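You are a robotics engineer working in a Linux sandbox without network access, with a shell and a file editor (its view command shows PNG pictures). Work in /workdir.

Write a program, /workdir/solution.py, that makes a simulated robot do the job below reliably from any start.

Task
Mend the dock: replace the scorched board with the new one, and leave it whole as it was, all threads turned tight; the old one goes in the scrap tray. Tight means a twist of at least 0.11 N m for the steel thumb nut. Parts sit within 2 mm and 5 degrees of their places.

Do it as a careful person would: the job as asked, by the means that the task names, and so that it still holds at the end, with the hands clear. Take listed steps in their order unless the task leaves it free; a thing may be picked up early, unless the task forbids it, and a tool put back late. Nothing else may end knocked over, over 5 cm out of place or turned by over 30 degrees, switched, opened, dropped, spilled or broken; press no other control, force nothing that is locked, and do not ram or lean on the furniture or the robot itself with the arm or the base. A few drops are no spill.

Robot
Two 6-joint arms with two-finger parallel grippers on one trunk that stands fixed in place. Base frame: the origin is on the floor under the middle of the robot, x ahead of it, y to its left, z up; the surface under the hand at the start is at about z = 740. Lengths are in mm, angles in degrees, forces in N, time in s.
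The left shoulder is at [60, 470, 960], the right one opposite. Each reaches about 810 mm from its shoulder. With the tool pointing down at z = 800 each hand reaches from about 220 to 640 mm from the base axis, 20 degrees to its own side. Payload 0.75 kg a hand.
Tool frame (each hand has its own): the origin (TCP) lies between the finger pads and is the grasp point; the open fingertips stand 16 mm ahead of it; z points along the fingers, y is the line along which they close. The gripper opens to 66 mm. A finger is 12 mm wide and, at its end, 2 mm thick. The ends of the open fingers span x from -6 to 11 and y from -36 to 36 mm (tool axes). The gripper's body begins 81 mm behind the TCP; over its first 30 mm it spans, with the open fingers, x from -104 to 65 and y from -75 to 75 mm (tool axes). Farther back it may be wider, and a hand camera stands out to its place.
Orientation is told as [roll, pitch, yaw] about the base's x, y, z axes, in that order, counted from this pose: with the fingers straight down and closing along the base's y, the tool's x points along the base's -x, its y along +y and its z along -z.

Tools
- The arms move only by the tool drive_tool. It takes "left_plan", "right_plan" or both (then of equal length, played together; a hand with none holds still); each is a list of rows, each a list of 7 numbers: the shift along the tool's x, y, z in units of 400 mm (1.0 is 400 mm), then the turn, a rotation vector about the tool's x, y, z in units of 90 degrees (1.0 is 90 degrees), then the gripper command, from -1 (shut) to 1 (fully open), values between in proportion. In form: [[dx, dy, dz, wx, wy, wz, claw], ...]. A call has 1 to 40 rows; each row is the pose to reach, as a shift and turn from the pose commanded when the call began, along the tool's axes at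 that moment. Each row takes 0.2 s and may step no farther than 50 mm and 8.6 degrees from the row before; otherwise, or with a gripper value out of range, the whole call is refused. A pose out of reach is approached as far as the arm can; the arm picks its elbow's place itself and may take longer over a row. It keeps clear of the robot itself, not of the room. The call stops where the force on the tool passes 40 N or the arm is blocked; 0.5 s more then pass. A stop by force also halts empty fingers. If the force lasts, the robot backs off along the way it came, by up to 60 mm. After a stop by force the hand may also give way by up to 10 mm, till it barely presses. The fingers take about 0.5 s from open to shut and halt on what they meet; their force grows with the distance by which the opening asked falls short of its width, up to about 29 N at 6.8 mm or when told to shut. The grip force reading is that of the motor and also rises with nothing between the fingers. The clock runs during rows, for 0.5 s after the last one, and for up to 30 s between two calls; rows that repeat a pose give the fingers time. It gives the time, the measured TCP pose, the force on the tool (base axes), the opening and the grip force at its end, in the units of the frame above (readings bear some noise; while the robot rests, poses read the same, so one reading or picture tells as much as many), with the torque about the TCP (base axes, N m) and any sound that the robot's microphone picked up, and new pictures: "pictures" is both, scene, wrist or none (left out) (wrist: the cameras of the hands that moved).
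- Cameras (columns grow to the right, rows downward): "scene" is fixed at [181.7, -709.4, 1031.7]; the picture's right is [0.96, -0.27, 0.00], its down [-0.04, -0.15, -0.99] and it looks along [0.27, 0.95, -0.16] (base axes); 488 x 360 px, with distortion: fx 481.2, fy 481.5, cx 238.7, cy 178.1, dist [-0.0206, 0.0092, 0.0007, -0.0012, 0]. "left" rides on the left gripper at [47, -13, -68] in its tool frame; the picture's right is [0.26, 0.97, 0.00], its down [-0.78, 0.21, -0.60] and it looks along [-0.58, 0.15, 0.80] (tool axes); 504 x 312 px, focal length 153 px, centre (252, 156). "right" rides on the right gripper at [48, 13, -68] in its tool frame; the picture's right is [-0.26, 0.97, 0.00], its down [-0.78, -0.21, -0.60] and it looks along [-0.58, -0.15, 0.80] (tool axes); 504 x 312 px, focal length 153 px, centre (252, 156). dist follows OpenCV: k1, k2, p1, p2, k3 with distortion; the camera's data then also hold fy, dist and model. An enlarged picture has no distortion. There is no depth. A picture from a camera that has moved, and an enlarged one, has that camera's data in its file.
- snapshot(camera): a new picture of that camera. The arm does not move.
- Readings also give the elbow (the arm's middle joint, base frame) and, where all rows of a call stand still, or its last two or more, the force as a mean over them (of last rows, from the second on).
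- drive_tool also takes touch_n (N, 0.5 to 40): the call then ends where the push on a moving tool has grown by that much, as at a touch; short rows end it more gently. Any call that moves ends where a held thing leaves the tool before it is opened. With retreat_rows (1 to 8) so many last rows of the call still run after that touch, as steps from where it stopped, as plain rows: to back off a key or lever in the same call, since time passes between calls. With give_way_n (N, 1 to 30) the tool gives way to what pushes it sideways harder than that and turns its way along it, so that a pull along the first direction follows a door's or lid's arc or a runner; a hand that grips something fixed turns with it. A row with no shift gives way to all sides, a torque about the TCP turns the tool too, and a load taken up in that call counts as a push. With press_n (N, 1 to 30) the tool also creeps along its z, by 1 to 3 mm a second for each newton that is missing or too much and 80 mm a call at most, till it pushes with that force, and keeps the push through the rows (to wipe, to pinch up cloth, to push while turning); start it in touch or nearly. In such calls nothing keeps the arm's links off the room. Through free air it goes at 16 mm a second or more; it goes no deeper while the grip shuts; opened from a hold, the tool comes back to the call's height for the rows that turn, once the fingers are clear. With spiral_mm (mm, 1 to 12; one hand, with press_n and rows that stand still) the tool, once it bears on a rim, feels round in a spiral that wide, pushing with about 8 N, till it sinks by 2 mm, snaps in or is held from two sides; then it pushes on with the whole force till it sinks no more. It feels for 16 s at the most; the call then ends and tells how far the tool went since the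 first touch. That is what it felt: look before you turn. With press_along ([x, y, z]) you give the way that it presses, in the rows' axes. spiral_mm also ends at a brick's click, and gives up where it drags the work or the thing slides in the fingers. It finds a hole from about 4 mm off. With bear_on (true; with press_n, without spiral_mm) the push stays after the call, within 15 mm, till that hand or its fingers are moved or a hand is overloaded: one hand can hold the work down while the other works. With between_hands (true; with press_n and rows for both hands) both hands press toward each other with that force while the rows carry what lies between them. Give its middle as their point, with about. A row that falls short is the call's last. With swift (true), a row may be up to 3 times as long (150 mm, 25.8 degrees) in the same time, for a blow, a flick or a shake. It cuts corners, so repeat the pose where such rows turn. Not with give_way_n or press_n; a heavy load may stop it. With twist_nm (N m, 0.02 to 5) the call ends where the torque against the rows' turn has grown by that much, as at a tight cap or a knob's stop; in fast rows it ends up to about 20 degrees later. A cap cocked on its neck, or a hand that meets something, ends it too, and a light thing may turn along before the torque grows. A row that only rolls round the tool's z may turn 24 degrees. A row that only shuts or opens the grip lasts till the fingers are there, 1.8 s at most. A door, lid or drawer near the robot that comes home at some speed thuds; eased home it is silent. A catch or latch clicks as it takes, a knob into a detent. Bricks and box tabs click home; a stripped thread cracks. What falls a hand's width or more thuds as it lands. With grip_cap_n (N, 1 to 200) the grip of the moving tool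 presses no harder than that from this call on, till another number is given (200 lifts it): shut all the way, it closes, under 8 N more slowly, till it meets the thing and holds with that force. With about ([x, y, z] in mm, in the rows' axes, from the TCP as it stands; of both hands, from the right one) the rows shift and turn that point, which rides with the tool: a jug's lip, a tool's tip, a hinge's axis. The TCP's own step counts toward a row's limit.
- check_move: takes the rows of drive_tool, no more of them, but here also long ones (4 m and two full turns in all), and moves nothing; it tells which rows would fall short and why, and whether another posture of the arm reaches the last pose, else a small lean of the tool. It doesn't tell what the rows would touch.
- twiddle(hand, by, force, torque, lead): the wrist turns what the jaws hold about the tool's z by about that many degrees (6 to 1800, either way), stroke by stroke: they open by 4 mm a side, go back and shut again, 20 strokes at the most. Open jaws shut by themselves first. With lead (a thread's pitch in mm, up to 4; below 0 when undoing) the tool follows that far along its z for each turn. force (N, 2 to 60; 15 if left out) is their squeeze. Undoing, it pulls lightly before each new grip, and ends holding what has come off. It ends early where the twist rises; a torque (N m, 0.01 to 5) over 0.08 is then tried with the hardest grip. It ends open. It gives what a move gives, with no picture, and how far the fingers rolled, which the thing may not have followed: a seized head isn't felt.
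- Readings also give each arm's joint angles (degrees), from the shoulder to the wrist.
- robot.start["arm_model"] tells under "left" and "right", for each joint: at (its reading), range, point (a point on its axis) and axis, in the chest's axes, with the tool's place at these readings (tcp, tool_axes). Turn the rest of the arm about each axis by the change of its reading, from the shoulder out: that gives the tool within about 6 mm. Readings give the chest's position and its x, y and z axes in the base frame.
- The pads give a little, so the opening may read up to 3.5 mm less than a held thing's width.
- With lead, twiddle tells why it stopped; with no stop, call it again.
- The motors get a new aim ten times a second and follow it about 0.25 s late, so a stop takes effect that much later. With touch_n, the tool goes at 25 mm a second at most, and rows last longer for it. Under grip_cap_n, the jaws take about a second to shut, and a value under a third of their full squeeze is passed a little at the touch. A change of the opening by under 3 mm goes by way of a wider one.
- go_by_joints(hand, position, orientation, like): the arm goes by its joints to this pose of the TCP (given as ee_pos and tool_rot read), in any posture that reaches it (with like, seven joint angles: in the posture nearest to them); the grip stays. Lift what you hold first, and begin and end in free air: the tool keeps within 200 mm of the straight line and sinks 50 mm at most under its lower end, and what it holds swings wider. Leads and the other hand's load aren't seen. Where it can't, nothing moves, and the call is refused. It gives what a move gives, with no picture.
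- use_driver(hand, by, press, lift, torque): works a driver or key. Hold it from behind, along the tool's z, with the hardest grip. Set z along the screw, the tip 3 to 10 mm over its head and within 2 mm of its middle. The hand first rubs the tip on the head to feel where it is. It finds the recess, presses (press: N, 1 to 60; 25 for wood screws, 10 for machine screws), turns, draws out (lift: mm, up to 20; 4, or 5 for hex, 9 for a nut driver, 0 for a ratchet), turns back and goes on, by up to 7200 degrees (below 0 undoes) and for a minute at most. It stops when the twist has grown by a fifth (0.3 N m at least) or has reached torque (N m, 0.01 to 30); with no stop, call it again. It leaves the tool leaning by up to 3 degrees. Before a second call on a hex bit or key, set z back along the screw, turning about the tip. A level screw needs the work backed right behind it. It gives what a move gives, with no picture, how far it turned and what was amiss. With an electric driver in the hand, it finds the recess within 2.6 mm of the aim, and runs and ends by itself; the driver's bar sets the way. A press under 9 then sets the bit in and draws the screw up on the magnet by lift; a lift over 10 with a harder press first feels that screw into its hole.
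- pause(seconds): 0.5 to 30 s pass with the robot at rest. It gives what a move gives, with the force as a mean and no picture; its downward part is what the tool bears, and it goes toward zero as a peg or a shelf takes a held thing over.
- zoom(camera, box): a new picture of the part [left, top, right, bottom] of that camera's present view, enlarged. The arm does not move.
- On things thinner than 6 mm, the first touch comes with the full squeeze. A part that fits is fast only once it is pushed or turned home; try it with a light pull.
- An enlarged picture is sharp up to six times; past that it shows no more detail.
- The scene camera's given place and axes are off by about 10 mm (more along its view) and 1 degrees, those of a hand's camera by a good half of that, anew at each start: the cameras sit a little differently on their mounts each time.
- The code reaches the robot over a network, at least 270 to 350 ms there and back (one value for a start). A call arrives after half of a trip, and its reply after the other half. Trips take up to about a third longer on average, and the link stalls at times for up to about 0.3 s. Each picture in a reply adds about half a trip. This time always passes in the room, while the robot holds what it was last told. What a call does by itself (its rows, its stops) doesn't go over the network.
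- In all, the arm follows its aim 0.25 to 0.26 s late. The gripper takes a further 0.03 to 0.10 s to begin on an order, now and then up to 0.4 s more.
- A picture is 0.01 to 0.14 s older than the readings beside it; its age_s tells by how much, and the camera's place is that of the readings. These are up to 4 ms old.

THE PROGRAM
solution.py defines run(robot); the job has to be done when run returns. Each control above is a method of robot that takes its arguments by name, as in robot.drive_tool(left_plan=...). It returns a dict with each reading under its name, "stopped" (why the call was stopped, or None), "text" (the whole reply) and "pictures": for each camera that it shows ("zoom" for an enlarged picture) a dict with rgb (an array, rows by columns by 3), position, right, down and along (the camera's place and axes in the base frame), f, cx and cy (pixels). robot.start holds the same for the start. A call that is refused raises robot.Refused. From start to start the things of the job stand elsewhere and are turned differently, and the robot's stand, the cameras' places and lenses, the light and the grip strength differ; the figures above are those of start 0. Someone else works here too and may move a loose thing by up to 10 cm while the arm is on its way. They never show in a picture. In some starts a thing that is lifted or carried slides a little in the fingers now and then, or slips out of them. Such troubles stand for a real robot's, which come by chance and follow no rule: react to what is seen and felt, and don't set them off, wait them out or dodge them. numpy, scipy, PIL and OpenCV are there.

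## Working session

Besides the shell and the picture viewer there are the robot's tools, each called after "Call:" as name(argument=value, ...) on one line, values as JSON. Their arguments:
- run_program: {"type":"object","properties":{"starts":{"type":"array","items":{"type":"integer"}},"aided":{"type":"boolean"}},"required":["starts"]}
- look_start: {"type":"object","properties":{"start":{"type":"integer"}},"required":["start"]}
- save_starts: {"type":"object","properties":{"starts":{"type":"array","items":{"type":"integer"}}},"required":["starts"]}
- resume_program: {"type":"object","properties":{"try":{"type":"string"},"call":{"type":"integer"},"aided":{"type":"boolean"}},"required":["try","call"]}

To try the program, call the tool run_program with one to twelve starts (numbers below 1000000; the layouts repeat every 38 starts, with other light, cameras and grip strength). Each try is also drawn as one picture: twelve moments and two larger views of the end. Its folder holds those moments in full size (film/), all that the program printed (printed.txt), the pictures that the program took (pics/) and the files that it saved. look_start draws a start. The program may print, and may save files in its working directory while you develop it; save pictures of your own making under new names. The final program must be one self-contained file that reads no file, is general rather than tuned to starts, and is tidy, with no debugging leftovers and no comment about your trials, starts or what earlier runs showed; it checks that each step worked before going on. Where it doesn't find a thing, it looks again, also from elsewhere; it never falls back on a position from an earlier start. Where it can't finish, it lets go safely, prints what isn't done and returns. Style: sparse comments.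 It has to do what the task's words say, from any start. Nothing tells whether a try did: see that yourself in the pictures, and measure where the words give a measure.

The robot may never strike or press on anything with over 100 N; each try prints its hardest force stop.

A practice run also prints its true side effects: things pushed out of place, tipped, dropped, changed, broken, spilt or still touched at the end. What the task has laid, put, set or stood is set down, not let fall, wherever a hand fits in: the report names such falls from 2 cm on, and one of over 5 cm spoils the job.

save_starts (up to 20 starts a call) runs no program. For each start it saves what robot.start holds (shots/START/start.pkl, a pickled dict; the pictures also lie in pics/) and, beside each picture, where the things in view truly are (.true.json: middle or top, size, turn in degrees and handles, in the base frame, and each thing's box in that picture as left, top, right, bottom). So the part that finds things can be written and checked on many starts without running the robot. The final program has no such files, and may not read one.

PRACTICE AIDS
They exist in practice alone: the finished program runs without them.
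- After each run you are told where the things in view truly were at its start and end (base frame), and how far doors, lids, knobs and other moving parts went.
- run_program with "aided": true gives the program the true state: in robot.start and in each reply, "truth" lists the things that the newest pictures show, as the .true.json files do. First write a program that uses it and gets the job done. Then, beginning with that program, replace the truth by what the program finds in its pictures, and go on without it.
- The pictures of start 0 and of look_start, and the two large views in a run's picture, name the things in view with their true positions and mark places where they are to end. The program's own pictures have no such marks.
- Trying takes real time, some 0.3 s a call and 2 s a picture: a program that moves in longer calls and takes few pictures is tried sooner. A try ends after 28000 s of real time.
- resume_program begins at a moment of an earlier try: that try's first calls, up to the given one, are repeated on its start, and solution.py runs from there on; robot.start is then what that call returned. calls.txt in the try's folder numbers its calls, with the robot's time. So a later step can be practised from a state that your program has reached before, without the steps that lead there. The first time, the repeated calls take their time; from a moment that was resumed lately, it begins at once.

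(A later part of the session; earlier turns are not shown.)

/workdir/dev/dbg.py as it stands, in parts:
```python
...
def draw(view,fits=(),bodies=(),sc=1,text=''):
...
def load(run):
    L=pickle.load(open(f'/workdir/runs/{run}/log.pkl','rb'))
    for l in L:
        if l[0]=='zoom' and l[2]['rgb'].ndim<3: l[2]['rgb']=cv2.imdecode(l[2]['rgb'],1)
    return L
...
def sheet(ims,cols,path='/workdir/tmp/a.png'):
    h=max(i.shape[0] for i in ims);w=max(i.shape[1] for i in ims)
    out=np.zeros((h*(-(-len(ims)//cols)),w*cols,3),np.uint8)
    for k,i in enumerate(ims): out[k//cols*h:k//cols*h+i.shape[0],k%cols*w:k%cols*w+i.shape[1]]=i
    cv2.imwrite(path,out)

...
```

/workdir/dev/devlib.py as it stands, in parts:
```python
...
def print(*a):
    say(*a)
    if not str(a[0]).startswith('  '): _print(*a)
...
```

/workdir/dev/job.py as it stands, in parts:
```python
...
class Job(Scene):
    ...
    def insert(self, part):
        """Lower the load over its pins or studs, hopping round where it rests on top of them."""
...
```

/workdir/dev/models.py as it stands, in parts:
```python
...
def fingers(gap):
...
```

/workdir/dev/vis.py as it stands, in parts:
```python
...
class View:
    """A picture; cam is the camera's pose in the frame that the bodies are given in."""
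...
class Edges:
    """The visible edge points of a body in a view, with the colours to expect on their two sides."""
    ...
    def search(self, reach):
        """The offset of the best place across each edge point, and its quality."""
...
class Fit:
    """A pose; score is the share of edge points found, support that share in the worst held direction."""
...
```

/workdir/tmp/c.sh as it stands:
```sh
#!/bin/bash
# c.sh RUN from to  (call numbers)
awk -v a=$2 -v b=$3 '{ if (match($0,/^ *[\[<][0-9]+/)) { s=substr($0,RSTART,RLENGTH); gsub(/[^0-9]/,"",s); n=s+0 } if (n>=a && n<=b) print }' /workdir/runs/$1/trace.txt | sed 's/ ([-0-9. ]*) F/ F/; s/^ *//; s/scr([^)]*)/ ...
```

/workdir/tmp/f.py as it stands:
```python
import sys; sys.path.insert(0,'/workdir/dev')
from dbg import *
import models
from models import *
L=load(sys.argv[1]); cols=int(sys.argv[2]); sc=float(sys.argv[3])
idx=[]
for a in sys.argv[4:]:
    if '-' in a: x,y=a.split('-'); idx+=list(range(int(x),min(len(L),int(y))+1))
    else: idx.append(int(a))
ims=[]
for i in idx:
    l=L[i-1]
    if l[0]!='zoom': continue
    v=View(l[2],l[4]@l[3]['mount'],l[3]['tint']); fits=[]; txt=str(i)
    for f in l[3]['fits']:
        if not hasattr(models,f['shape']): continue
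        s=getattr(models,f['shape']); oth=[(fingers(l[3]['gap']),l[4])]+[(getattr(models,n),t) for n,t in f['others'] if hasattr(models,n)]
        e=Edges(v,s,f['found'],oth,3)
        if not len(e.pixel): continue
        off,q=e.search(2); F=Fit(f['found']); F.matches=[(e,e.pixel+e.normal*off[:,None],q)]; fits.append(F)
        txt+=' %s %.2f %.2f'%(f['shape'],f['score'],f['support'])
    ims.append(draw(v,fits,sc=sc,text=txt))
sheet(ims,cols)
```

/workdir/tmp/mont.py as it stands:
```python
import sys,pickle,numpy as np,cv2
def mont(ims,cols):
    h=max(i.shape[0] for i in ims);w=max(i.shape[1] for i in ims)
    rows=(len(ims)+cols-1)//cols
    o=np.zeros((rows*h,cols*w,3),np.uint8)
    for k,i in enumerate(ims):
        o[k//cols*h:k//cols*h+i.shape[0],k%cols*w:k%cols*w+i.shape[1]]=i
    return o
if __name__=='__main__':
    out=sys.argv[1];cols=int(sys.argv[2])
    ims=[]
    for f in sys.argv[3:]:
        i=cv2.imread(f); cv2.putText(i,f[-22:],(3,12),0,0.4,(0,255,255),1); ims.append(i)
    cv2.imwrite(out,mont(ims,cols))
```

```bash
cd /workdir/dev; python3 ../tmp/f.py 043_start140 2 1.5 187 190 273 274; grep -B2 "gauge" ../runs/043_start140/trace.txt | grep FITTED | cut -c1-130 | head -20
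```

```text
    <140> FITTED_COVER 0.98 0.98 at (378.9 44.6 752.3) -87.9 tilt 0.1 moved (-0.1 0.1 0.3) (-0.0 0.0 0.5)
    <273> FITTED_COVER 0.83 0.82 at (378.9 49.2 755.0) -88.0 tilt 0.0 moved (-2.4 4.2 3.0) (0.0 -0.0 0.2)
    <318> FITTED_COVER 0.88 0.81 at (379.2 48.9 752.3) -88.0 tilt 0.1 moved (0.3 -0.2 0.3) (-0.0 0.1 -0.0)
    <362> FITTED_COVER 0.89 0.85 at (379.3 49.2 751.9) -88.0 tilt 0.1 moved (-0.0 0.2 -0.1) (-0.0 0.1 0.1)
    <399> FITTED_COVER 0.86 0.87 at (379.1 48.9 752.5) -88.0 tilt 0.1 moved (-0.3 -0.3 0.5) (-0.0 0.1 -0.0)
    <469> FITTED_COVER 0.89 0.84 at (379.6 48.9 752.0) -87.9 tilt 0.1 moved (0.2 0.5 -0.0) (-0.0 0.1 0.1)
    <521> FITTED_COVER 0.89 0.86 at (379.9 48.6 752.2) -88.2 tilt 0.1 moved (0.2 -0.3 0.2) (-0.0 0.1 -0.3)
    <557> FITTED_COVER 0.90 0.86 at (380.1 48.3 751.7) -87.9 tilt 0.1 moved (0.1 -0.3 -0.3) (-0.1 0.1 0.3)
    <602> FITTED_COVER 0.89 0.82 at (380.0 49.2 752.3) -88.0 tilt 0.1 moved (-0.2 0.8 0.3) (-0.0 0.1 -0.1)
    <657> FITTED_COVER 0.86 0.84 at (379.9 48.6 753.2) -87.9 tilt 0.0 moved (-1.9 2.8 1.2) (-0.0 0.0 -0.0)
    <692> FITTED_COVER 0.90 0.87 at (379.5 49.1 752.0) -88.0 tilt 0.1 moved (-0.4 0.6 0.0) (-0.0 0.1 -0.1)
    <731> FITTED_COVER 0.87 0.80 at (379.9 48.6 751.9) -88.0 tilt 0.1 moved (0.3 -0.6 -0.1) (-0.0 0.1 -0.1)
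    <775> FITTED_COVER 0.89 0.84 at (379.8 48.8 752.3) -88.1 tilt 0.1 moved (-0.2 0.2 0.3) (-0.0 0.1 -0.1)
    <834> FITTED_COVER 0.88 0.82 at (380.9 48.9 754.5) -87.9 tilt 0.0 moved (-1.3 0.7 2.5) (-0.0 0.0 -0.1)
    <883> FITTED_COVER 0.83 0.80 at (380.3 49.3 753.1) -87.8 tilt 0.0 moved (-0.6 0.3 1.1) (-0.0 0.0 0.1)
    <928> FITTED_COVER 0.90 0.88 at (379.5 49.4 751.5) -87.8 tilt 0.1 moved (-0.8 0.1 -0.5) (-0.0 0.1 0.0)
    <971> FITTED_COVER 0.90 0.85 at (379.5 48.9 752.1) -87.9 tilt 0.1 moved (-0.1 -0.4 0.1) (-0.0 0.1 -0.1)
    <1040> FITTED_COVER 0.87 0.85 at (379.6 48.9 752.7) -87.9 tilt 0.1 moved (-2.3 0.7 0.7) (-0.0 0.1 -0.1)
    <1076> FITTED_COVER 0.87 0.81 at (380.0 48.9 752.1) -88.1 tilt 0.1 moved (0.3 -0.1 0.1) (-0.0 0.1 -0.2)
    <1119> FITTED_COVER 0.83 0.79 at (379.6 48.9 752.5) -88.2 tilt 0.1 moved (-0.4 0.0 0.5) (-0.0 0.1 -0.1)
```

View /workdir/tmp/a.png

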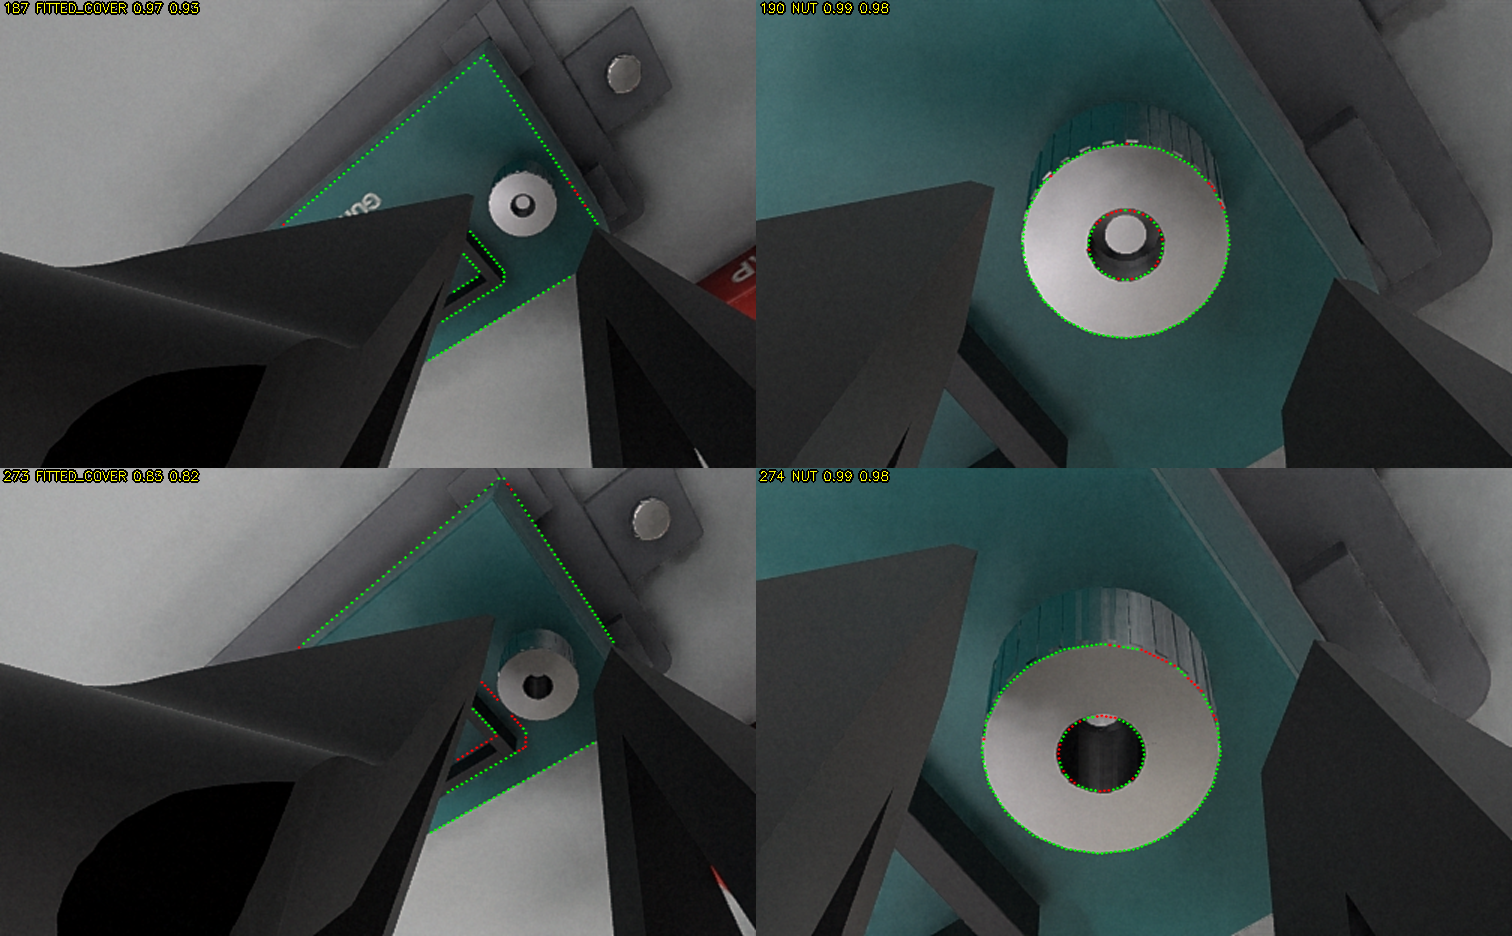

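```bash
cd /workdir; tmp/c.sh 043_start148 368 440 170; cat tmp/reg.py; cat dev/dbg.py | head -60
```

```text
[368] 570.7 l (472.9 54.0 767.3) e(-0.5 1.6 -4.7) F(2.7 -0.9 -4.3) Tz 0.1 q7 117.3 gap 19.0
[369] 572.0 l (472.9 54.1 771.1) e(-0.5 1.7 -4.5) F(2.9 -2.9 -3.8) Tz 0.03 q7 117.5 gap 19.0
<370> BASE 0.90 0.82 at (474.3 50.3 751.9) -88.7 tilt 0.1 moved (0.5 -0.5 -0.1) (0.0 0.1 -0.1)
<370> BASE 0.52 0.28 at (473.4 50.5 756.4) -88.7 tilt 11.6 moved (1.7 -0.2 -1.4) (-0.3 0.7 -0.1)
drags 0.8732892353983477 0.4366234613869146 11.640545863148944
TRUE new(384 -70 748;88,0) cov(349 152 756;-92,0) ste(444 218 745;-34,0) ste(471 -119 745;-52,0) sco(480 46 776;-89,1) bas(480 45 766;-90,0) 
[371] 575.3 l (474.8 52.6 809.9) e(1.3 0.2 -1.9) F(1.5 -1.1 -3.6) Tz 0.05 q7 120.0 gap 19.0
<372> OLD_BOARD 0.86 0.80 at (476.2 50.2 807.7) -88.2 tilt 0.6 moved (-0.1 0.1 -0.1) (-0.7 0.0 -0.2)
plan scorched board left cost 2.2 lean 23 [603.09 173.43 744.  ] -82 True
[373] 579.0 l (603.3 215.9 813.4) e(0.4 0.6 -1.9) F(-8.5 3.0 0.0) Tz 0.06 q7 109.8 gap 19.0
<374> TRAY 1.00 1.00 at (607.1 169.7 741.7) 87.3 tilt 0.0 moved (4.0 -3.7 1.7) (-0.0 -0.0 -0.4)
plan scorched board left cost 2.2 lean 23 [607.11 169.75 744.  ] -83 True
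[375] 581.1 l (605.8 170.7 809.2) e(-1.2 -0.9 -2.5) F(-10.1 5.2 0.8) Tz 0.06 q7 116.0 gap 19.0
[376] 583.3 l (606.2 169.5 773.0) e(-0.8 -2.1 -0.8) F(1.1 -1.0 1.2) Tz -0.06 q7 114.2 gap 19.0
<377> OLD_BOARD 0.96 0.95 at (607.7 167.2 769.3) -82.6 tilt 0.8 moved (-0.0 -0.1 0.0) (0.3 0.3 0.1)
<378> TRAY 1.00 1.00 at (606.1 171.0 739.1) 87.4 tilt 0.0 moved (-1.0 1.3 -0.9) (-0.0 -0.0 0.0)
[379] 585.9 l (603.8 172.4 764.8) e(-2.2 -0.6 -3.0) F(9.0 -3.9 -4.0) Tz -0.03 q7 113.0 gap 19.0
[380] 587.9 l (603.7 171.6 756.9) e(-2.3 -1.4 -0.8) F(-3.6 0.7 0.4) Tz 0.01 q7 112.2 gap 19.0
[381] 589.1 l (602.4 172.4 751.8) e(-3.6 -0.6 -3.9) F(-9.8 3.9 2.0) Tz 0.03 q7 112.1 gap 19.0
[382] 590.3 l (602.4 172.5 750.6) e(-3.6 -0.5 -3.1) F(-8.4 3.1 0.9) Tz -0.01 q7 112.1 gap 19.0
[383] 591.5 l (602.7 172.8 749.4) e(-3.3 -0.2 -2.3) F(-7.1 2.2 1.2) Tz -0.02 q7 112.0 gap 19.0
[384] 592.8 l (602.6 172.5 747.6) e(-3.4 -0.5 -2.1) F(-6.2 2.5 1.6) Tz -0.04 q7 111.9 gap 19.0
[385] 594.0 l (603.0 172.4 747.4) e(-3.1 -0.6 -0.3) F(-9.1 3.7 3.0) Tz -0.09 q7 111.8 gap 19.0
[386] 595.2 l (604.9 171.8 747.1) e(-1.2 -1.2 1.4) F(-1.8 0.8 1.8) Tz -0.07 q7 111.7 gap 19.0
[387] 596.5 l (605.1 171.8 746.8) e(-0.9 -1.2 3.1) F(-8.3 3.3 5.0) Tz -0.1 q7 111.6 gap 19.0
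touch at -0.9
[388] 597.6 l (606.5 171.9 750.7) e(0.5 -1.1 3.0) F(0.3 -0.3 -0.4) Tz -0.04 q7 112.2 gap 19.0
[389] 599.0 l (607.7 171.6 753.3) e(1.7 -1.4 5.6) F(-8.2 2.6 1.5) Tz 0.08 q7 112.2 gap 32.0
[390] 601.2 l (606.9 171.8 775.1) e(0.9 -1.2 1.3) F(12.5 -3.9 -4.3) Tz 0.06 q7 112.9 gap 32.0
<391> OLD_BOARD 0.51 0.49 at (600.5 167.2 744.1) -83.0 tilt 0.0 moved (-4.6 -2.6 0.1) (0.0 -0.0 0.0)
<392> OLD_BOARD 0.44 0.34 at (600.6 167.2 744.2) -83.2 tilt 0.0 moved (-4.6 -2.6 0.2) (0.0 -0.0 -0.2)
[393] 605.1 l (605.3 172.1 815.1) e(-0.7 -0.9 -0.9) F(2.5 -0.9 -2.9) Tz 0.02 q7 115.3 gap 32.0
<395> OLD_BOARD 0.66 0.55 at (608.6 167.3 743.7) 97.3 tilt 1.1 moved (0.1 -4.7 3.7) (-0.8 -0.8 0.1)
<395> OLD_BOARD 0.98 0.98 at (608.6 167.4 743.7) -82.6 tilt 1.4 moved (0.1 -4.6 3.7) (-0.8 -1.1 0.2)
Trying again: the scorched board was not where it had been.
TRUE new(384 -70 748;88,0) cov(349 152 756;-92,0) ste(444 218 745;-34,0) ste(471 -119 745;-52,0) sco(614 163 752;-84,0)  bas(480 45 766;-90,0)
STATE 395 5 605.1
TRUE new(384 -70 748;88,0) cov(349 152 756;-92,0) ste(444 218 745;-34,0) ste(471 -119 745;-52,0) sco(614 163 752;-84,0)  bas(480 45 766;-90,0)
plan scorched board left cost 6.2 lean 32 [606.12 171.04 744.  ] -83 True
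[396] 609.6 l (589.4 181.5 814.4) e(0.2 -0.6 -1.6) F(10.5 -3.5 -2.5) Tz -0.11 q7 -76.9 gap 32.0
<397> OLD_BOARD 0.00 0.00 at (608.6 167.4 740.0) -82.6 tilt 0.0 moved (0.0 0.0 0.0) (0.0 0.0 0.0)
<398> OLD_BOARD 0.00 0.00 at (608.6 167.4 740.0) -82.6 tilt 0.0 moved (0.0 0.0 0.0) (0.0 0.0 0.0)
<400> OLD_BOARD 0.75 0.72 at (607.6 169.2 742.4) 97.2 tilt 0.3 moved (-0.5 -0.1 2.4) (0.2 0.2 -0.1)
<400> OLD_BOARD 0.87 0.77 at (607.6 169.1 742.2) -82.8 tilt 0.1 moved (-0.4 -0.2 2.2) (-0.0 0.1 -0.1)
<400> OLD_BOARD 0.74 0.72 at (607.6 169.2 742.4) 97.2 tilt 0.3 moved (3.0 -8.6 -8.2) (0.2 0.2 -0.1)
<400> OLD_BOARD 0.74 0.72 at (607.6 169.2 742.4) 97.2 tilt 0.4 moved (3.0 -8.5 -8.2) (2.8 -19.6 -0.1)
<400> OLD_BOARD 0.75 0.72 at (607.6 169.2 742.4) 97.2 tilt 0.3 moved (3.0 -8.6 -8.2) (-2.3 20.1 -0.0)
<400> OLD_BOARD 0.74 0.72 at (607.6 169.2 742.4) 97.2 tilt 0.3 moved (3.0 -8.6 -8.2) (16.1 2.3 -0.1)
<400> OLD_BOARD 0.75 0.72 at (607.6 169.2 742.4) 97.2 tilt 0.4 moved (3.0 -8.5 -8.2) (-15.6 -1.7 -0.0)
<400> OLD_BOARD 0.74 0.73 at (607.6 169.2 742.4) 97.2 tilt 0.3 moved (8.4 -21.9 -24.8) (0.2 0.3 -0.1)
<400> OLD_BOARD 0.57 0.43 at (607.0 171.4 744.8) 97.4 tilt 5.5 moved (7.8 -19.7 -22.4) (2.8 -14.4 -0.1)
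<400> OLD_BOARD 0.39 0.36 at (595.0 184.2 767.4) 100.1 tilt 9.5 moved (-4.1 -7.0 0.2) (5.7 16.2 4.2)
<400> OLD_BOARD 0.39 0.31 at (605.7 183.5 742.8) 95.9 tilt 19.7 moved (6.5 -7.7 -24.3) (-3.8 1.1 -1.6)
<400> OLD_BOARD 0.52 0.51 at (603.3 190.9 771.9) 97.8 tilt 14.9 moved (4.2 -0.2 4.7) (-1.0 -1.0 0.4)
<400> OLD_BOARD 0.87 0.77 at (607.6 169.1 742.2) -82.8 tilt 0.1 moved (3.1 -8.7 -8.4) (-0.0 0.1 -0.1)
<400> OLD_BOARD 0.94 0.93 at (607.4 169.9 742.7) -82.9 tilt 0.5 moved (2.9 -7.9 -7.9) (-2.8 20.3 -0.2)
<400> OLD_BOARD 0.87 0.77 at (607.6 169.1 742.2) -82.8 tilt 0.1 moved (3.0 -8.7 -8.4) (2.5 -19.7 -0.1)
<400> OLD_BOARD 0.87 0.77 at (607.6 169.1 742.2) -82.8 tilt 0.1 moved (3.0 -8.7 -8.4) (-15.9 -1.9 -0.1)
<400> OLD_BOARD 0.87 0.77 at (607.6 169.1 742.2) -82.8 tilt 0.1 moved (3.1 -8.7 -8.4) (15.8 2.1 -0.1)
<400> OLD_BOARD 0.87 0.77 at (607.6 169.1 742.2) -82.8 tilt 0.1 moved (8.5 -22.1 -25.0) (-0.0 0.1 -0.1)
<400> OLD_BOARD 0.46 0.32 at (604.1 187.8 742.8) -82.8 tilt 26.4 moved (4.9 -3.4 -24.4) (0.4 -6.4 -0.2)
<400> OLD_BOARD 0.53 0.24 at (604.8 176.6 754.4) -82.4 tilt 17.4 moved (5.6 -14.6 -12.8) (1.3 -2.5 0.1)
<400> OLD_BOARD 0.83 0.72 at (607.4 170.1 743.0) -82.6 tilt 2.2 moved (8.2 -21.1 -24.2) (-15.3 0.0 0.4)
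<400> OLD_BOARD 0.45 0.10 at (605.2 181.0 748.3) -83.0 tilt 10.3 moved (6.1 -10.2 -18.9) (14.0 12.1 -1.7)
[401] 620.8 l (573.7 183.0 863.1) e(0.1 -1.5 -2.0) F(7.6 -4.2 -0.8) Tz 0.03 q7 -0.1 gap 32.0
<403> OLD_BOARD 0.71 0.61 at (608.3 170.7 741.6) 97.5 tilt 1.4 moved (1.9 -10.6 1.6) (-0.8 1.2 -1.1)
<403> OLD_BOARD 0.91 0.86 at (608.1 170.8 742.0) -82.5 tilt 1.6 moved (1.7 -10.5 2.0) (-0.8 1.4 -1.0)
<403> OLD_BOARD 0.72 0.62 at (608.3 170.7 741.6) 97.5 tilt 1.3 moved (8.7 -12.5 -10.5) (-0.8 1.0 -1.0)
<403> OLD_BOARD 0.71 0.60 at (608.2 170.8 741.8) 97.7 tilt 1.5 moved (8.7 -12.5 -10.3) (2.1 -18.5 -0.8)
<403> OLD_BOARD 0.72 0.61 at (608.3 170.7 741.6) 97.6 tilt 1.4 moved (8.7 -12.5 -10.4) (-3.6 20.9 -1.1)
<403> OLD_BOARD 0.55 0.28 at (603.7 174.8 749.1) 96.3 tilt 6.0 moved (4.2 -8.5 -3.0) (12.3 6.9 -3.0)
<403> OLD_BOARD 0.71 0.62 at (608.2 170.7 741.7) 97.5 tilt 1.3 moved (8.7 -12.5 -10.4) (-16.6 -1.1 -0.9)
<403> OLD_BOARD 0.54 0.23 at (603.8 172.9 749.3) 98.0 tilt 5.5 moved (15.0 -13.4 -21.7) (-0.4 5.5 -0.6)
<403> OLD_BOARD 0.45 0.25 at (597.1 179.7 759.8) 96.1 tilt 10.8 moved (8.4 -6.7 -11.1) (-1.6 -9.8 -2.0)
<403> OLD_BOARD 0.34 0.17 at (597.8 181.1 766.9) 98.9 tilt 32.5 moved (9.1 -5.3 -4.1) (8.8 -10.5 1.6)
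<403> OLD_BOARD 0.48 0.21 at (603.2 175.7 749.9) 95.4 tilt 7.2 moved (14.4 -10.6 -21.1) (10.4 6.6 -3.9)
<403> OLD_BOARD 0.71 0.61 at (608.2 170.7 741.7) 97.5 tilt 1.3 moved (19.4 -15.6 -29.3) (-16.6 -1.1 -0.8)
<403> OLD_BOARD 0.93 0.89 at (608.1 170.8 741.9) -82.4 tilt 1.4 moved (8.5 -12.5 -10.1) (-0.8 1.1 -1.0)
<403> OLD_BOARD 0.94 0.92 at (608.2 170.8 741.8) -82.4 tilt 1.5 moved (8.6 -12.5 -10.2) (-3.7 21.0 -1.1)
<403> OLD_BOARD 0.93 0.89 at (608.0 170.8 742.0) -82.4 tilt 1.5 moved (8.5 -12.5 -10.1) (2.1 -18.6 -0.8)
<403> OLD_BOARD 0.91 0.87 at (608.0 170.8 742.2) -82.4 tilt 1.7 moved (8.4 -12.4 -9.9) (-16.5 -0.8 -0.7)
<403> OLD_BOARD 0.91 0.86 at (608.0 170.8 742.0) -82.5 tilt 1.6 moved (8.5 -12.5 -10.0) (15.0 3.6 -1.2)
<403> OLD_BOARD 0.87 0.82 at (608.1 170.8 742.0) -82.5 tilt 1.9 moved (19.4 -15.5 -29.0) (-1.0 1.7 -1.1)
<403> OLD_BOARD 0.29 0.21 at (582.1 188.9 773.0) -82.7 tilt 13.6 moved (-6.7 2.5 2.0) (-2.0 6.2 -1.4)
<403> OLD_BOARD 0.90 0.88 at (607.9 170.8 742.4) -82.3 tilt 1.8 moved (19.1 -15.5 -28.6) (2.2 -18.2 -0.8)
<403> OLD_BOARD 0.93 0.90 at (607.9 170.8 742.2) -82.4 tilt 1.4 moved (19.1 -15.5 -28.8) (-16.5 -1.0 -0.8)
<403> OLD_BOARD 0.93 0.91 at (608.0 170.8 742.0) -82.5 tilt 1.5 moved (19.2 -15.6 -29.0) (15.0 3.5 -1.2)
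[404] 627.6 l (573.9 226.9 864.6) e(1.3 1.4 0.0) F(7.2 -3.2 -1.3) Tz 0.03 q7 1.6 gap 32.0
[406] 629.9 l (551.4 103.0 863.7) e(-3.3 -0.3 -2.1) F(-5.3 2.5 0.2) Tz 0.04 q7 4.4 gap 32.0
[408] 632.1 l (615.7 166.2 863.2) e(0.4 2.2 -2.6) F(-7.0 3.9 0.2) Tz -0.02 q7 3.0 gap 32.0
<410> OLD_BOARD 0.77 0.66 at (607.7 169.4 741.2) 97.6 tilt 1.0 moved (1.7 0.8 1.2) (-0.6 0.8 18.2)
<410> OLD_BOARD 0.97 0.95 at (607.5 169.5 741.5) -82.1 tilt 0.6 moved (1.5 0.9 1.5) (-0.4 0.5 18.4)
<410> OLD_BOARD 0.77 0.66 at (607.6 169.5 741.4) 97.6 tilt 1.0 moved (6.8 -1.0 -11.5) (-0.5 0.9 18.2)
<410> OLD_BOARD 0.75 0.63 at (607.6 169.5 741.5) 97.7 tilt 1.1 moved (6.7 -1.0 -11.4) (-1.0 -19.1 18.1)
<410> OLD_BOARD 0.76 0.58 at (608.0 169.2 740.4) 97.4 tilt 0.9 moved (7.2 -1.3 -12.5) (-0.3 20.3 17.6)
<410> OLD_BOARD 0.75 0.63 at (607.7 169.4 741.3) 97.7 tilt 1.0 moved (6.8 -1.0 -11.6) (15.6 0.5 18.0)
<410> OLD_BOARD 0.38 0.37 at (608.2 170.3 736.9) 97.7 tilt 15.4 moved (7.3 -0.2 -16.0) (-5.6 11.7 19.8)
<410> OLD_BOARD 0.37 0.30 at (588.8 166.7 779.3) 94.6 tilt 6.7 moved (-4.0 -6.6 6.2) (-6.1 2.8 15.1)
<410> OLD_BOARD 0.39 0.28 at (590.5 167.7 779.6) 93.5 tilt 13.8 moved (-2.3 -5.6 6.4) (-7.5 -7.7 15.2)
<410> OLD_BOARD 0.50 0.42 at (596.2 177.2 761.6) 96.6 tilt 2.9 moved (3.4 3.9 -11.5) (-1.7 21.7 16.5)
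<410> OLD_BOARD 0.55 0.41 at (594.3 171.6 767.0) 88.3 tilt 17.9 moved (1.5 -1.8 -6.2) (-1.8 0.6 8.8)
<410> OLD_BOARD 0.37 0.22 at (597.1 168.6 754.6) 97.4 tilt 13.6 moved (4.3 -4.8 -18.5) (-2.4 1.0 18.1)
<410> OLD_BOARD 0.97 0.95 at (607.5 169.5 741.5) -82.1 tilt 0.6 moved (6.7 -0.9 -11.4) (-0.4 0.5 18.4)
<410> OLD_BOARD 0.98 0.97 at (607.5 169.5 741.6) -82.2 tilt 0.6 moved (6.6 -0.9 -11.3) (0.0 20.4 18.1)
<410> OLD_BOARD 0.97 0.95 at (607.4 169.5 741.7) -82.2 tilt 0.7 moved (6.6 -0.9 -11.2) (-0.9 -19.5 18.3)
<410> OLD_BOARD 0.99 0.98 at (607.5 169.5 741.6) -82.1 tilt 0.6 moved (6.6 -0.9 -11.3) (-16.4 0.8 18.3)
<410> OLD_BOARD 0.55 0.48 at (610.0 167.8 736.3) -86.7 tilt 9.7 moved (9.1 -2.6 -16.6) (6.5 -2.9 14.1)
<410> OLD_BOARD 0.50 0.37 at (597.0 170.0 762.0) -87.2 tilt 9.7 moved (4.2 -3.4 -11.2) (-9.6 1.7 13.3)
<410> OLD_BOARD 0.50 0.41 at (595.7 168.0 761.0) -85.3 tilt 22.8 moved (3.0 -5.4 -12.2) (-9.6 -0.2 13.5)
<410> OLD_BOARD 0.43 0.46 at (595.8 166.7 774.1) -81.5 tilt 21.0 moved (3.0 -6.6 0.9) (0.9 0.9 18.9)
<410> OLD_BOARD 0.46 0.41 at (601.5 169.9 747.1) -86.1 tilt 6.4 moved (8.8 -3.4 -26.1) (-11.9 5.8 15.1)
<410> OLD_BOARD 0.45 0.35 at (600.0 166.6 756.9) -93.8 tilt 22.1 moved (7.3 -6.8 -16.3) (-6.1 -0.6 6.9)
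[411] 639.2 l (532.7 165.7 863.3) e(1.5 -0.0 -1.0) F(6.8 -4.2 -1.5) Tz 0.01 q7 0.2 gap 32.0
[413] 641.6 l (433.8 128.7 1002.7) e(-0.0 -1.3 -1.8) F(6.2 -5.3 1.1) Tz -0.07 q7 46.2 gap 66.0
[415] 643.8 l (290.1 128.8 1005.1) e(0.1 -1.2 1.1) F(4.2 -5.1 0.5) Tz 0.03 q7 54.9 gap 66.0
[417] 646.5 l (380.7 279.9 1004.8) e(0.7 -0.1 0.8) F(3.5 -2.3 0.1) Tz 0.02 q7 -49.6 gap 66.0
[419] 648.9 l (379.1 118.0 1004.2) e(-1.3 0.8 -0.0) F(-5.2 4.8 -1.5) Tz -0.01 q7 -36.1 gap 66.0
[421] 651.8 l (241.0 247.3 1005.9) e(1.0 -2.7 1.9) F(2.5 -3.0 0.8) Tz -0.03 q7 49.1 gap 66.0
[423] 654.4 l (484.4 249.7 1003.9) e(-1.6 -0.3 -1.2) F(-4.5 2.4 -0.4) Tz 0.05 q7 34.9 gap 66.0
[425] 657.5 l (281.5 399.7 965.2) e(1.5 -0.3 1.2) F(4.0 -1.1 -0.7) Tz -0.01 q7 17.5 gap 66.0
[426] 660.8 r (431.4 -128.9 1002.5) e(-2.5 1.1 -2.0) F(-4.1 -4.7 -1.4) Tz 0.01 q7 48.6 gap 66.0
[428] 662.9 r (289.2 -130.5 1006.4) e(-0.8 -0.5 2.4) F(3.2 5.2 0.2) Tz -0.03 q7 56.9 gap 66.0
[430] 665.4 r (381.9 -279.9 1006.0) e(1.9 0.1 2.0) F(5.1 2.6 0.0) Tz 0.0 q7 -49.2 gap 66.0
[432] 667.6 r (377.6 -118.0 1001.7) e(-2.9 -0.7 -2.5) F(-3.8 -3.9 -2.0) Tz 0.01 q7 -34.8 gap 66.0
[434] 670.5 r (240.8 -249.5 1005.2) e(0.8 0.5 1.2) F(2.7 2.7 1.4) Tz -0.02 q7 51.6 gap 66.0
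[436] 673.1 r (484.1 -251.0 1002.4) e(-1.9 -1.0 -2.7) F(-4.9 -2.8 -1.8) Tz -0.06 q7 37.1 gap 66.0
FAILED put the scorched board in the tray the scorched board is nowhere to be seen
[438] 675.0 r (485.4 -251.4 1002.9) e(-0.6 -1.4 -2.3) F(-3.0 -2.5 -0.8) Tz -0.04 q7 37.2 gap 66.0
[439] 677.4 r (282.2 -399.4 965.4) e(2.2 0.6 1.4) F(3.0 1.8 0.1) Tz 0.01 q7 17.7 gap 66.0
import sys; sys.path.insert(0,'/workdir/dev')
from dbg import *
import models
from models import *
want=sys.argv[1].split(',')
rng=np.random.default_rng(0)
for run in sys.argv[2:]:
    L=load(run); out={}
    for i,l in enumerate(L):
        if l[0]!='zoom': continue
        for f in l[3]['fits']:
            if f['shape'] not in want or f['spread'] is not None: continue
            s=getattr(models,f['shape']); cam=l[4]@l[3]['mount']
            k=2 if f['shape'] in('NUT','STUD','LOOSE_NUT') and l[2]['f']/norm(apply(f['T'],s.middle)-cam[:3,3])>4.5 else 1
            v=View(l[2],cam,l[3]['tint'],k)
            oth=[(fingers(l[3]['gap']),l[4])]+[(getattr(models,n),t) for n,t in f['others'] if hasattr(models,n) and not(n==f['shape'] and norm((t-f['T'])[:3,3])<4)]
            F=Fitter([v],[s],f['T'],oth,f['doubt']).best()
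            d=cam[:3,0]*(1,1,0)*rng.choice([-1,1])*(f['doubt'][0]*1.5+(5 if k==2 else 15))
            N=Fitter([v],[s],shifted(f['T'],d),oth,f['doubt']).best()
            neg=N.merit if norm((N.T-F.T)[:3,3])>2 else 0
            out.setdefault(f['shape'],[]).append('%d:%.2f>%.2f%s/%.2f'%(i+1,(2*f['score']+f['support'])/3,F.merit,'[%.1f]'%norm((F.T-f['found'])[:3,3]) if norm((F.T-f['found'])[:3,3])>.4 else '',neg))
    for k,v in out.items(): print(run,k,*v)
from vis import *
import sys,pickle,glob
sys.path.insert(0,'/workdir/tmp')
from mont import mont
np.set_printoptions(precision=2,suppress=True,linewidth=200)
def draw(view,fits=(),bodies=(),sc=1,text=''):
    im=cv2.resize(np.clip(view.rgb,0,255).astype(np.uint8)[:,:,::-1],None,fx=sc,fy=sc,interpolation=cv2.INTER_CUBIC)
    def dot(p,c):
        p=(p+0.5)*sc-0.5
        if sc>1: cv2.circle(im,(int(p[0]*16),int(p[1]*16)),12,c,-1,cv2.LINE_AA,4)
        elif 0<=p[0]<im.shape[1]-1 and 0<=p[1]<im.shape[0]-1: im[int(p[1]+.5),int(p[0]+.5)]=c
    for i,(s,T) in enumerate(bodies):
        for p in Edges(view,s,T,[b for j,b in enumerate(bodies) if j!=i],3).pixel: dot(p,(255,0,255))
    for f in fits:
        for e,tg,q in f.matches:
            if e.view is not view: continue
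            px=view.project(apply(f.T,e.points));r=((px-tg)*e.normal).sum(1)
            for p,a,b in zip(px,r,q): dot(p,(0,255,0) if abs(a)<1.2 and b>.15 else (0,0,255))
    cv2.putText(im,text,(3,12),0,0.42,(0,0,0),3);cv2.putText(im,text,(3,12),0,0.42,(0,255,255),1)
    return im
def bundle(build,par,obs,free=None,reach=3,prior=1.0):
    """obs: list of (list of (view,kwargs,others)), T; one GN step on par, poses marginalised"""
    keys=list(free or par); H=np.eye(len(keys))*prior; g=np.zeros(len(keys)); cache={}
    def shapes(kw):
        k=tuple(kw.items())
        if k not in cache: cache[k]=[build(**par,**kw)]+[build(**{**par,n:par[n]+1e-3},**kw) for n in keys]
        return cache[k]
    allr=[];sc=[]
    for o in obs:
        T=o['T']
        for it in range(2):
            Js=[];rs=[];ws=[]
            for v,kw,oth in o['views']:
                S=shapes(kw);e=Edges(v,S[0],T,oth,3)
                if not len(e.pixel): continue
                off,q=e.search(reach);tg=e.pixel+e.normal*off[:,None]
                res=lambda s,T:((v.project(apply(T,s.at(e.edge,e.t)))-tg)*e.normal).sum(1)
                r=res(S[0],T)
                Js.append(np.stack([(res(S[0],T@pose(d[:3]*.01,rot(d[3:]*.01)))-r)/.01 for d in np.eye(6)]+[(res(s,T)-r)/1e-3 for s in S[1:]],1))
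                rs.append(r);ws.append(q*np.clip(1-(r/(reach*1.0))**2,0,1)**2)
            J=np.vstack(Js);r=np.concatenate(rs);w=np.concatenate(ws)
            A=J.T@(J*w[:,None]);b=J.T@(w*r)
            pr=np.array(o.get('prior',[1e-3]*6));aw=inv(o.get('T0',T))@T
            A[:6,:6]+=np.diag(pr);b[:6]+=pr*np.r_[aw[:3,3],rotvec(aw)]
            Ai=np.linalg.inv(A[:6,:6]);d=-Ai@b[:6]
            if it==0: T=T@pose(d[:3],rot(d[3:]))
        o['tmp']=(T,Ai,A[:6,6:],b[:6])
        H+=A[6:,6:]-A[6:,:6]@Ai@A[:6,6:];g+=b[6:]-A[6:,:6]@Ai@b[:6]
        allr.append(np.sqrt((w*r*r).sum()/w.sum()));sc.append(((abs(r)<1.2)&(w>.1)).mean());o['score']=sc[-1]
    dp=-np.linalg.solve(H,g)
    for o in obs:
        T,Ai,B,b=o['tmp'];d=-Ai@(b+B@dp);o['T']=T@pose(d[:3],rot(d[3:]))
    par=dict(par)
    for k,x in zip(keys,dp): par[k]=round(float(par[k]+x),3)
    print('rms %.3f score %.3f'%(np.mean(allr),np.mean(sc)))
    return par
def load(run):
    L=pickle.load(open(f'/workdir/runs/{run}/log.pkl','rb'))
    for l in L:
        if l[0]=='zoom' and l[2]['rgb'].ndim<3: l[2]['rgb']=cv2.imdecode(l[2]['rgb'],1)
```

```bash
cd /workdir/dev; cat > ../tmp/g.py <<'E'
# plain pictures with only the best fit
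import sys; sys.path.insert(0,'/workdir/dev')
from dbg import *
import models
from models import *
cols=int(sys.argv[1]); sc=float(sys.argv[2]); ims=[]; L=None
for a in sys.argv[3:]:
    if '_' in a: L=load(a); continue
    raw=a.endswith('r'); i=int(a.rstrip('r')); l=L[i-1]
    if l[0]!='zoom': print(i,'no zoom'); continue
    v=View(l[2],l[4]@l[3]['mount'],l[3]['tint']); fits=[]; txt=str(i)
    for f in sorted(l[3]['fits'],key=lambda f:-f['score'])[:0 if raw else 1]:
        s=getattr(models,f['shape']); oth=[(fingers(l[3]['gap']),l[4])]+[(getattr(models,n),t) for n,t in f['others'] if hasattr(models,n)]
        e=Edges(v,s,f['found'],oth,3); txt+=' %s %.2f %.2f'%(f['shape'],f['score'],f['support'])
        if not len(e.pixel): continue
        off,q=e.search(2); F=Fit(f['found']); F.matches=[(e,e.pixel+e.normal*off[:,None],q)]; fits.append(F)
    ims.append(draw(v,fits,sc=sc,text=txt))
sheet(ims,cols)
E
python3 ../tmp/g.py 3 1.01 043_start148 377 391 395 397 400 410
```

```text
(no output)
```

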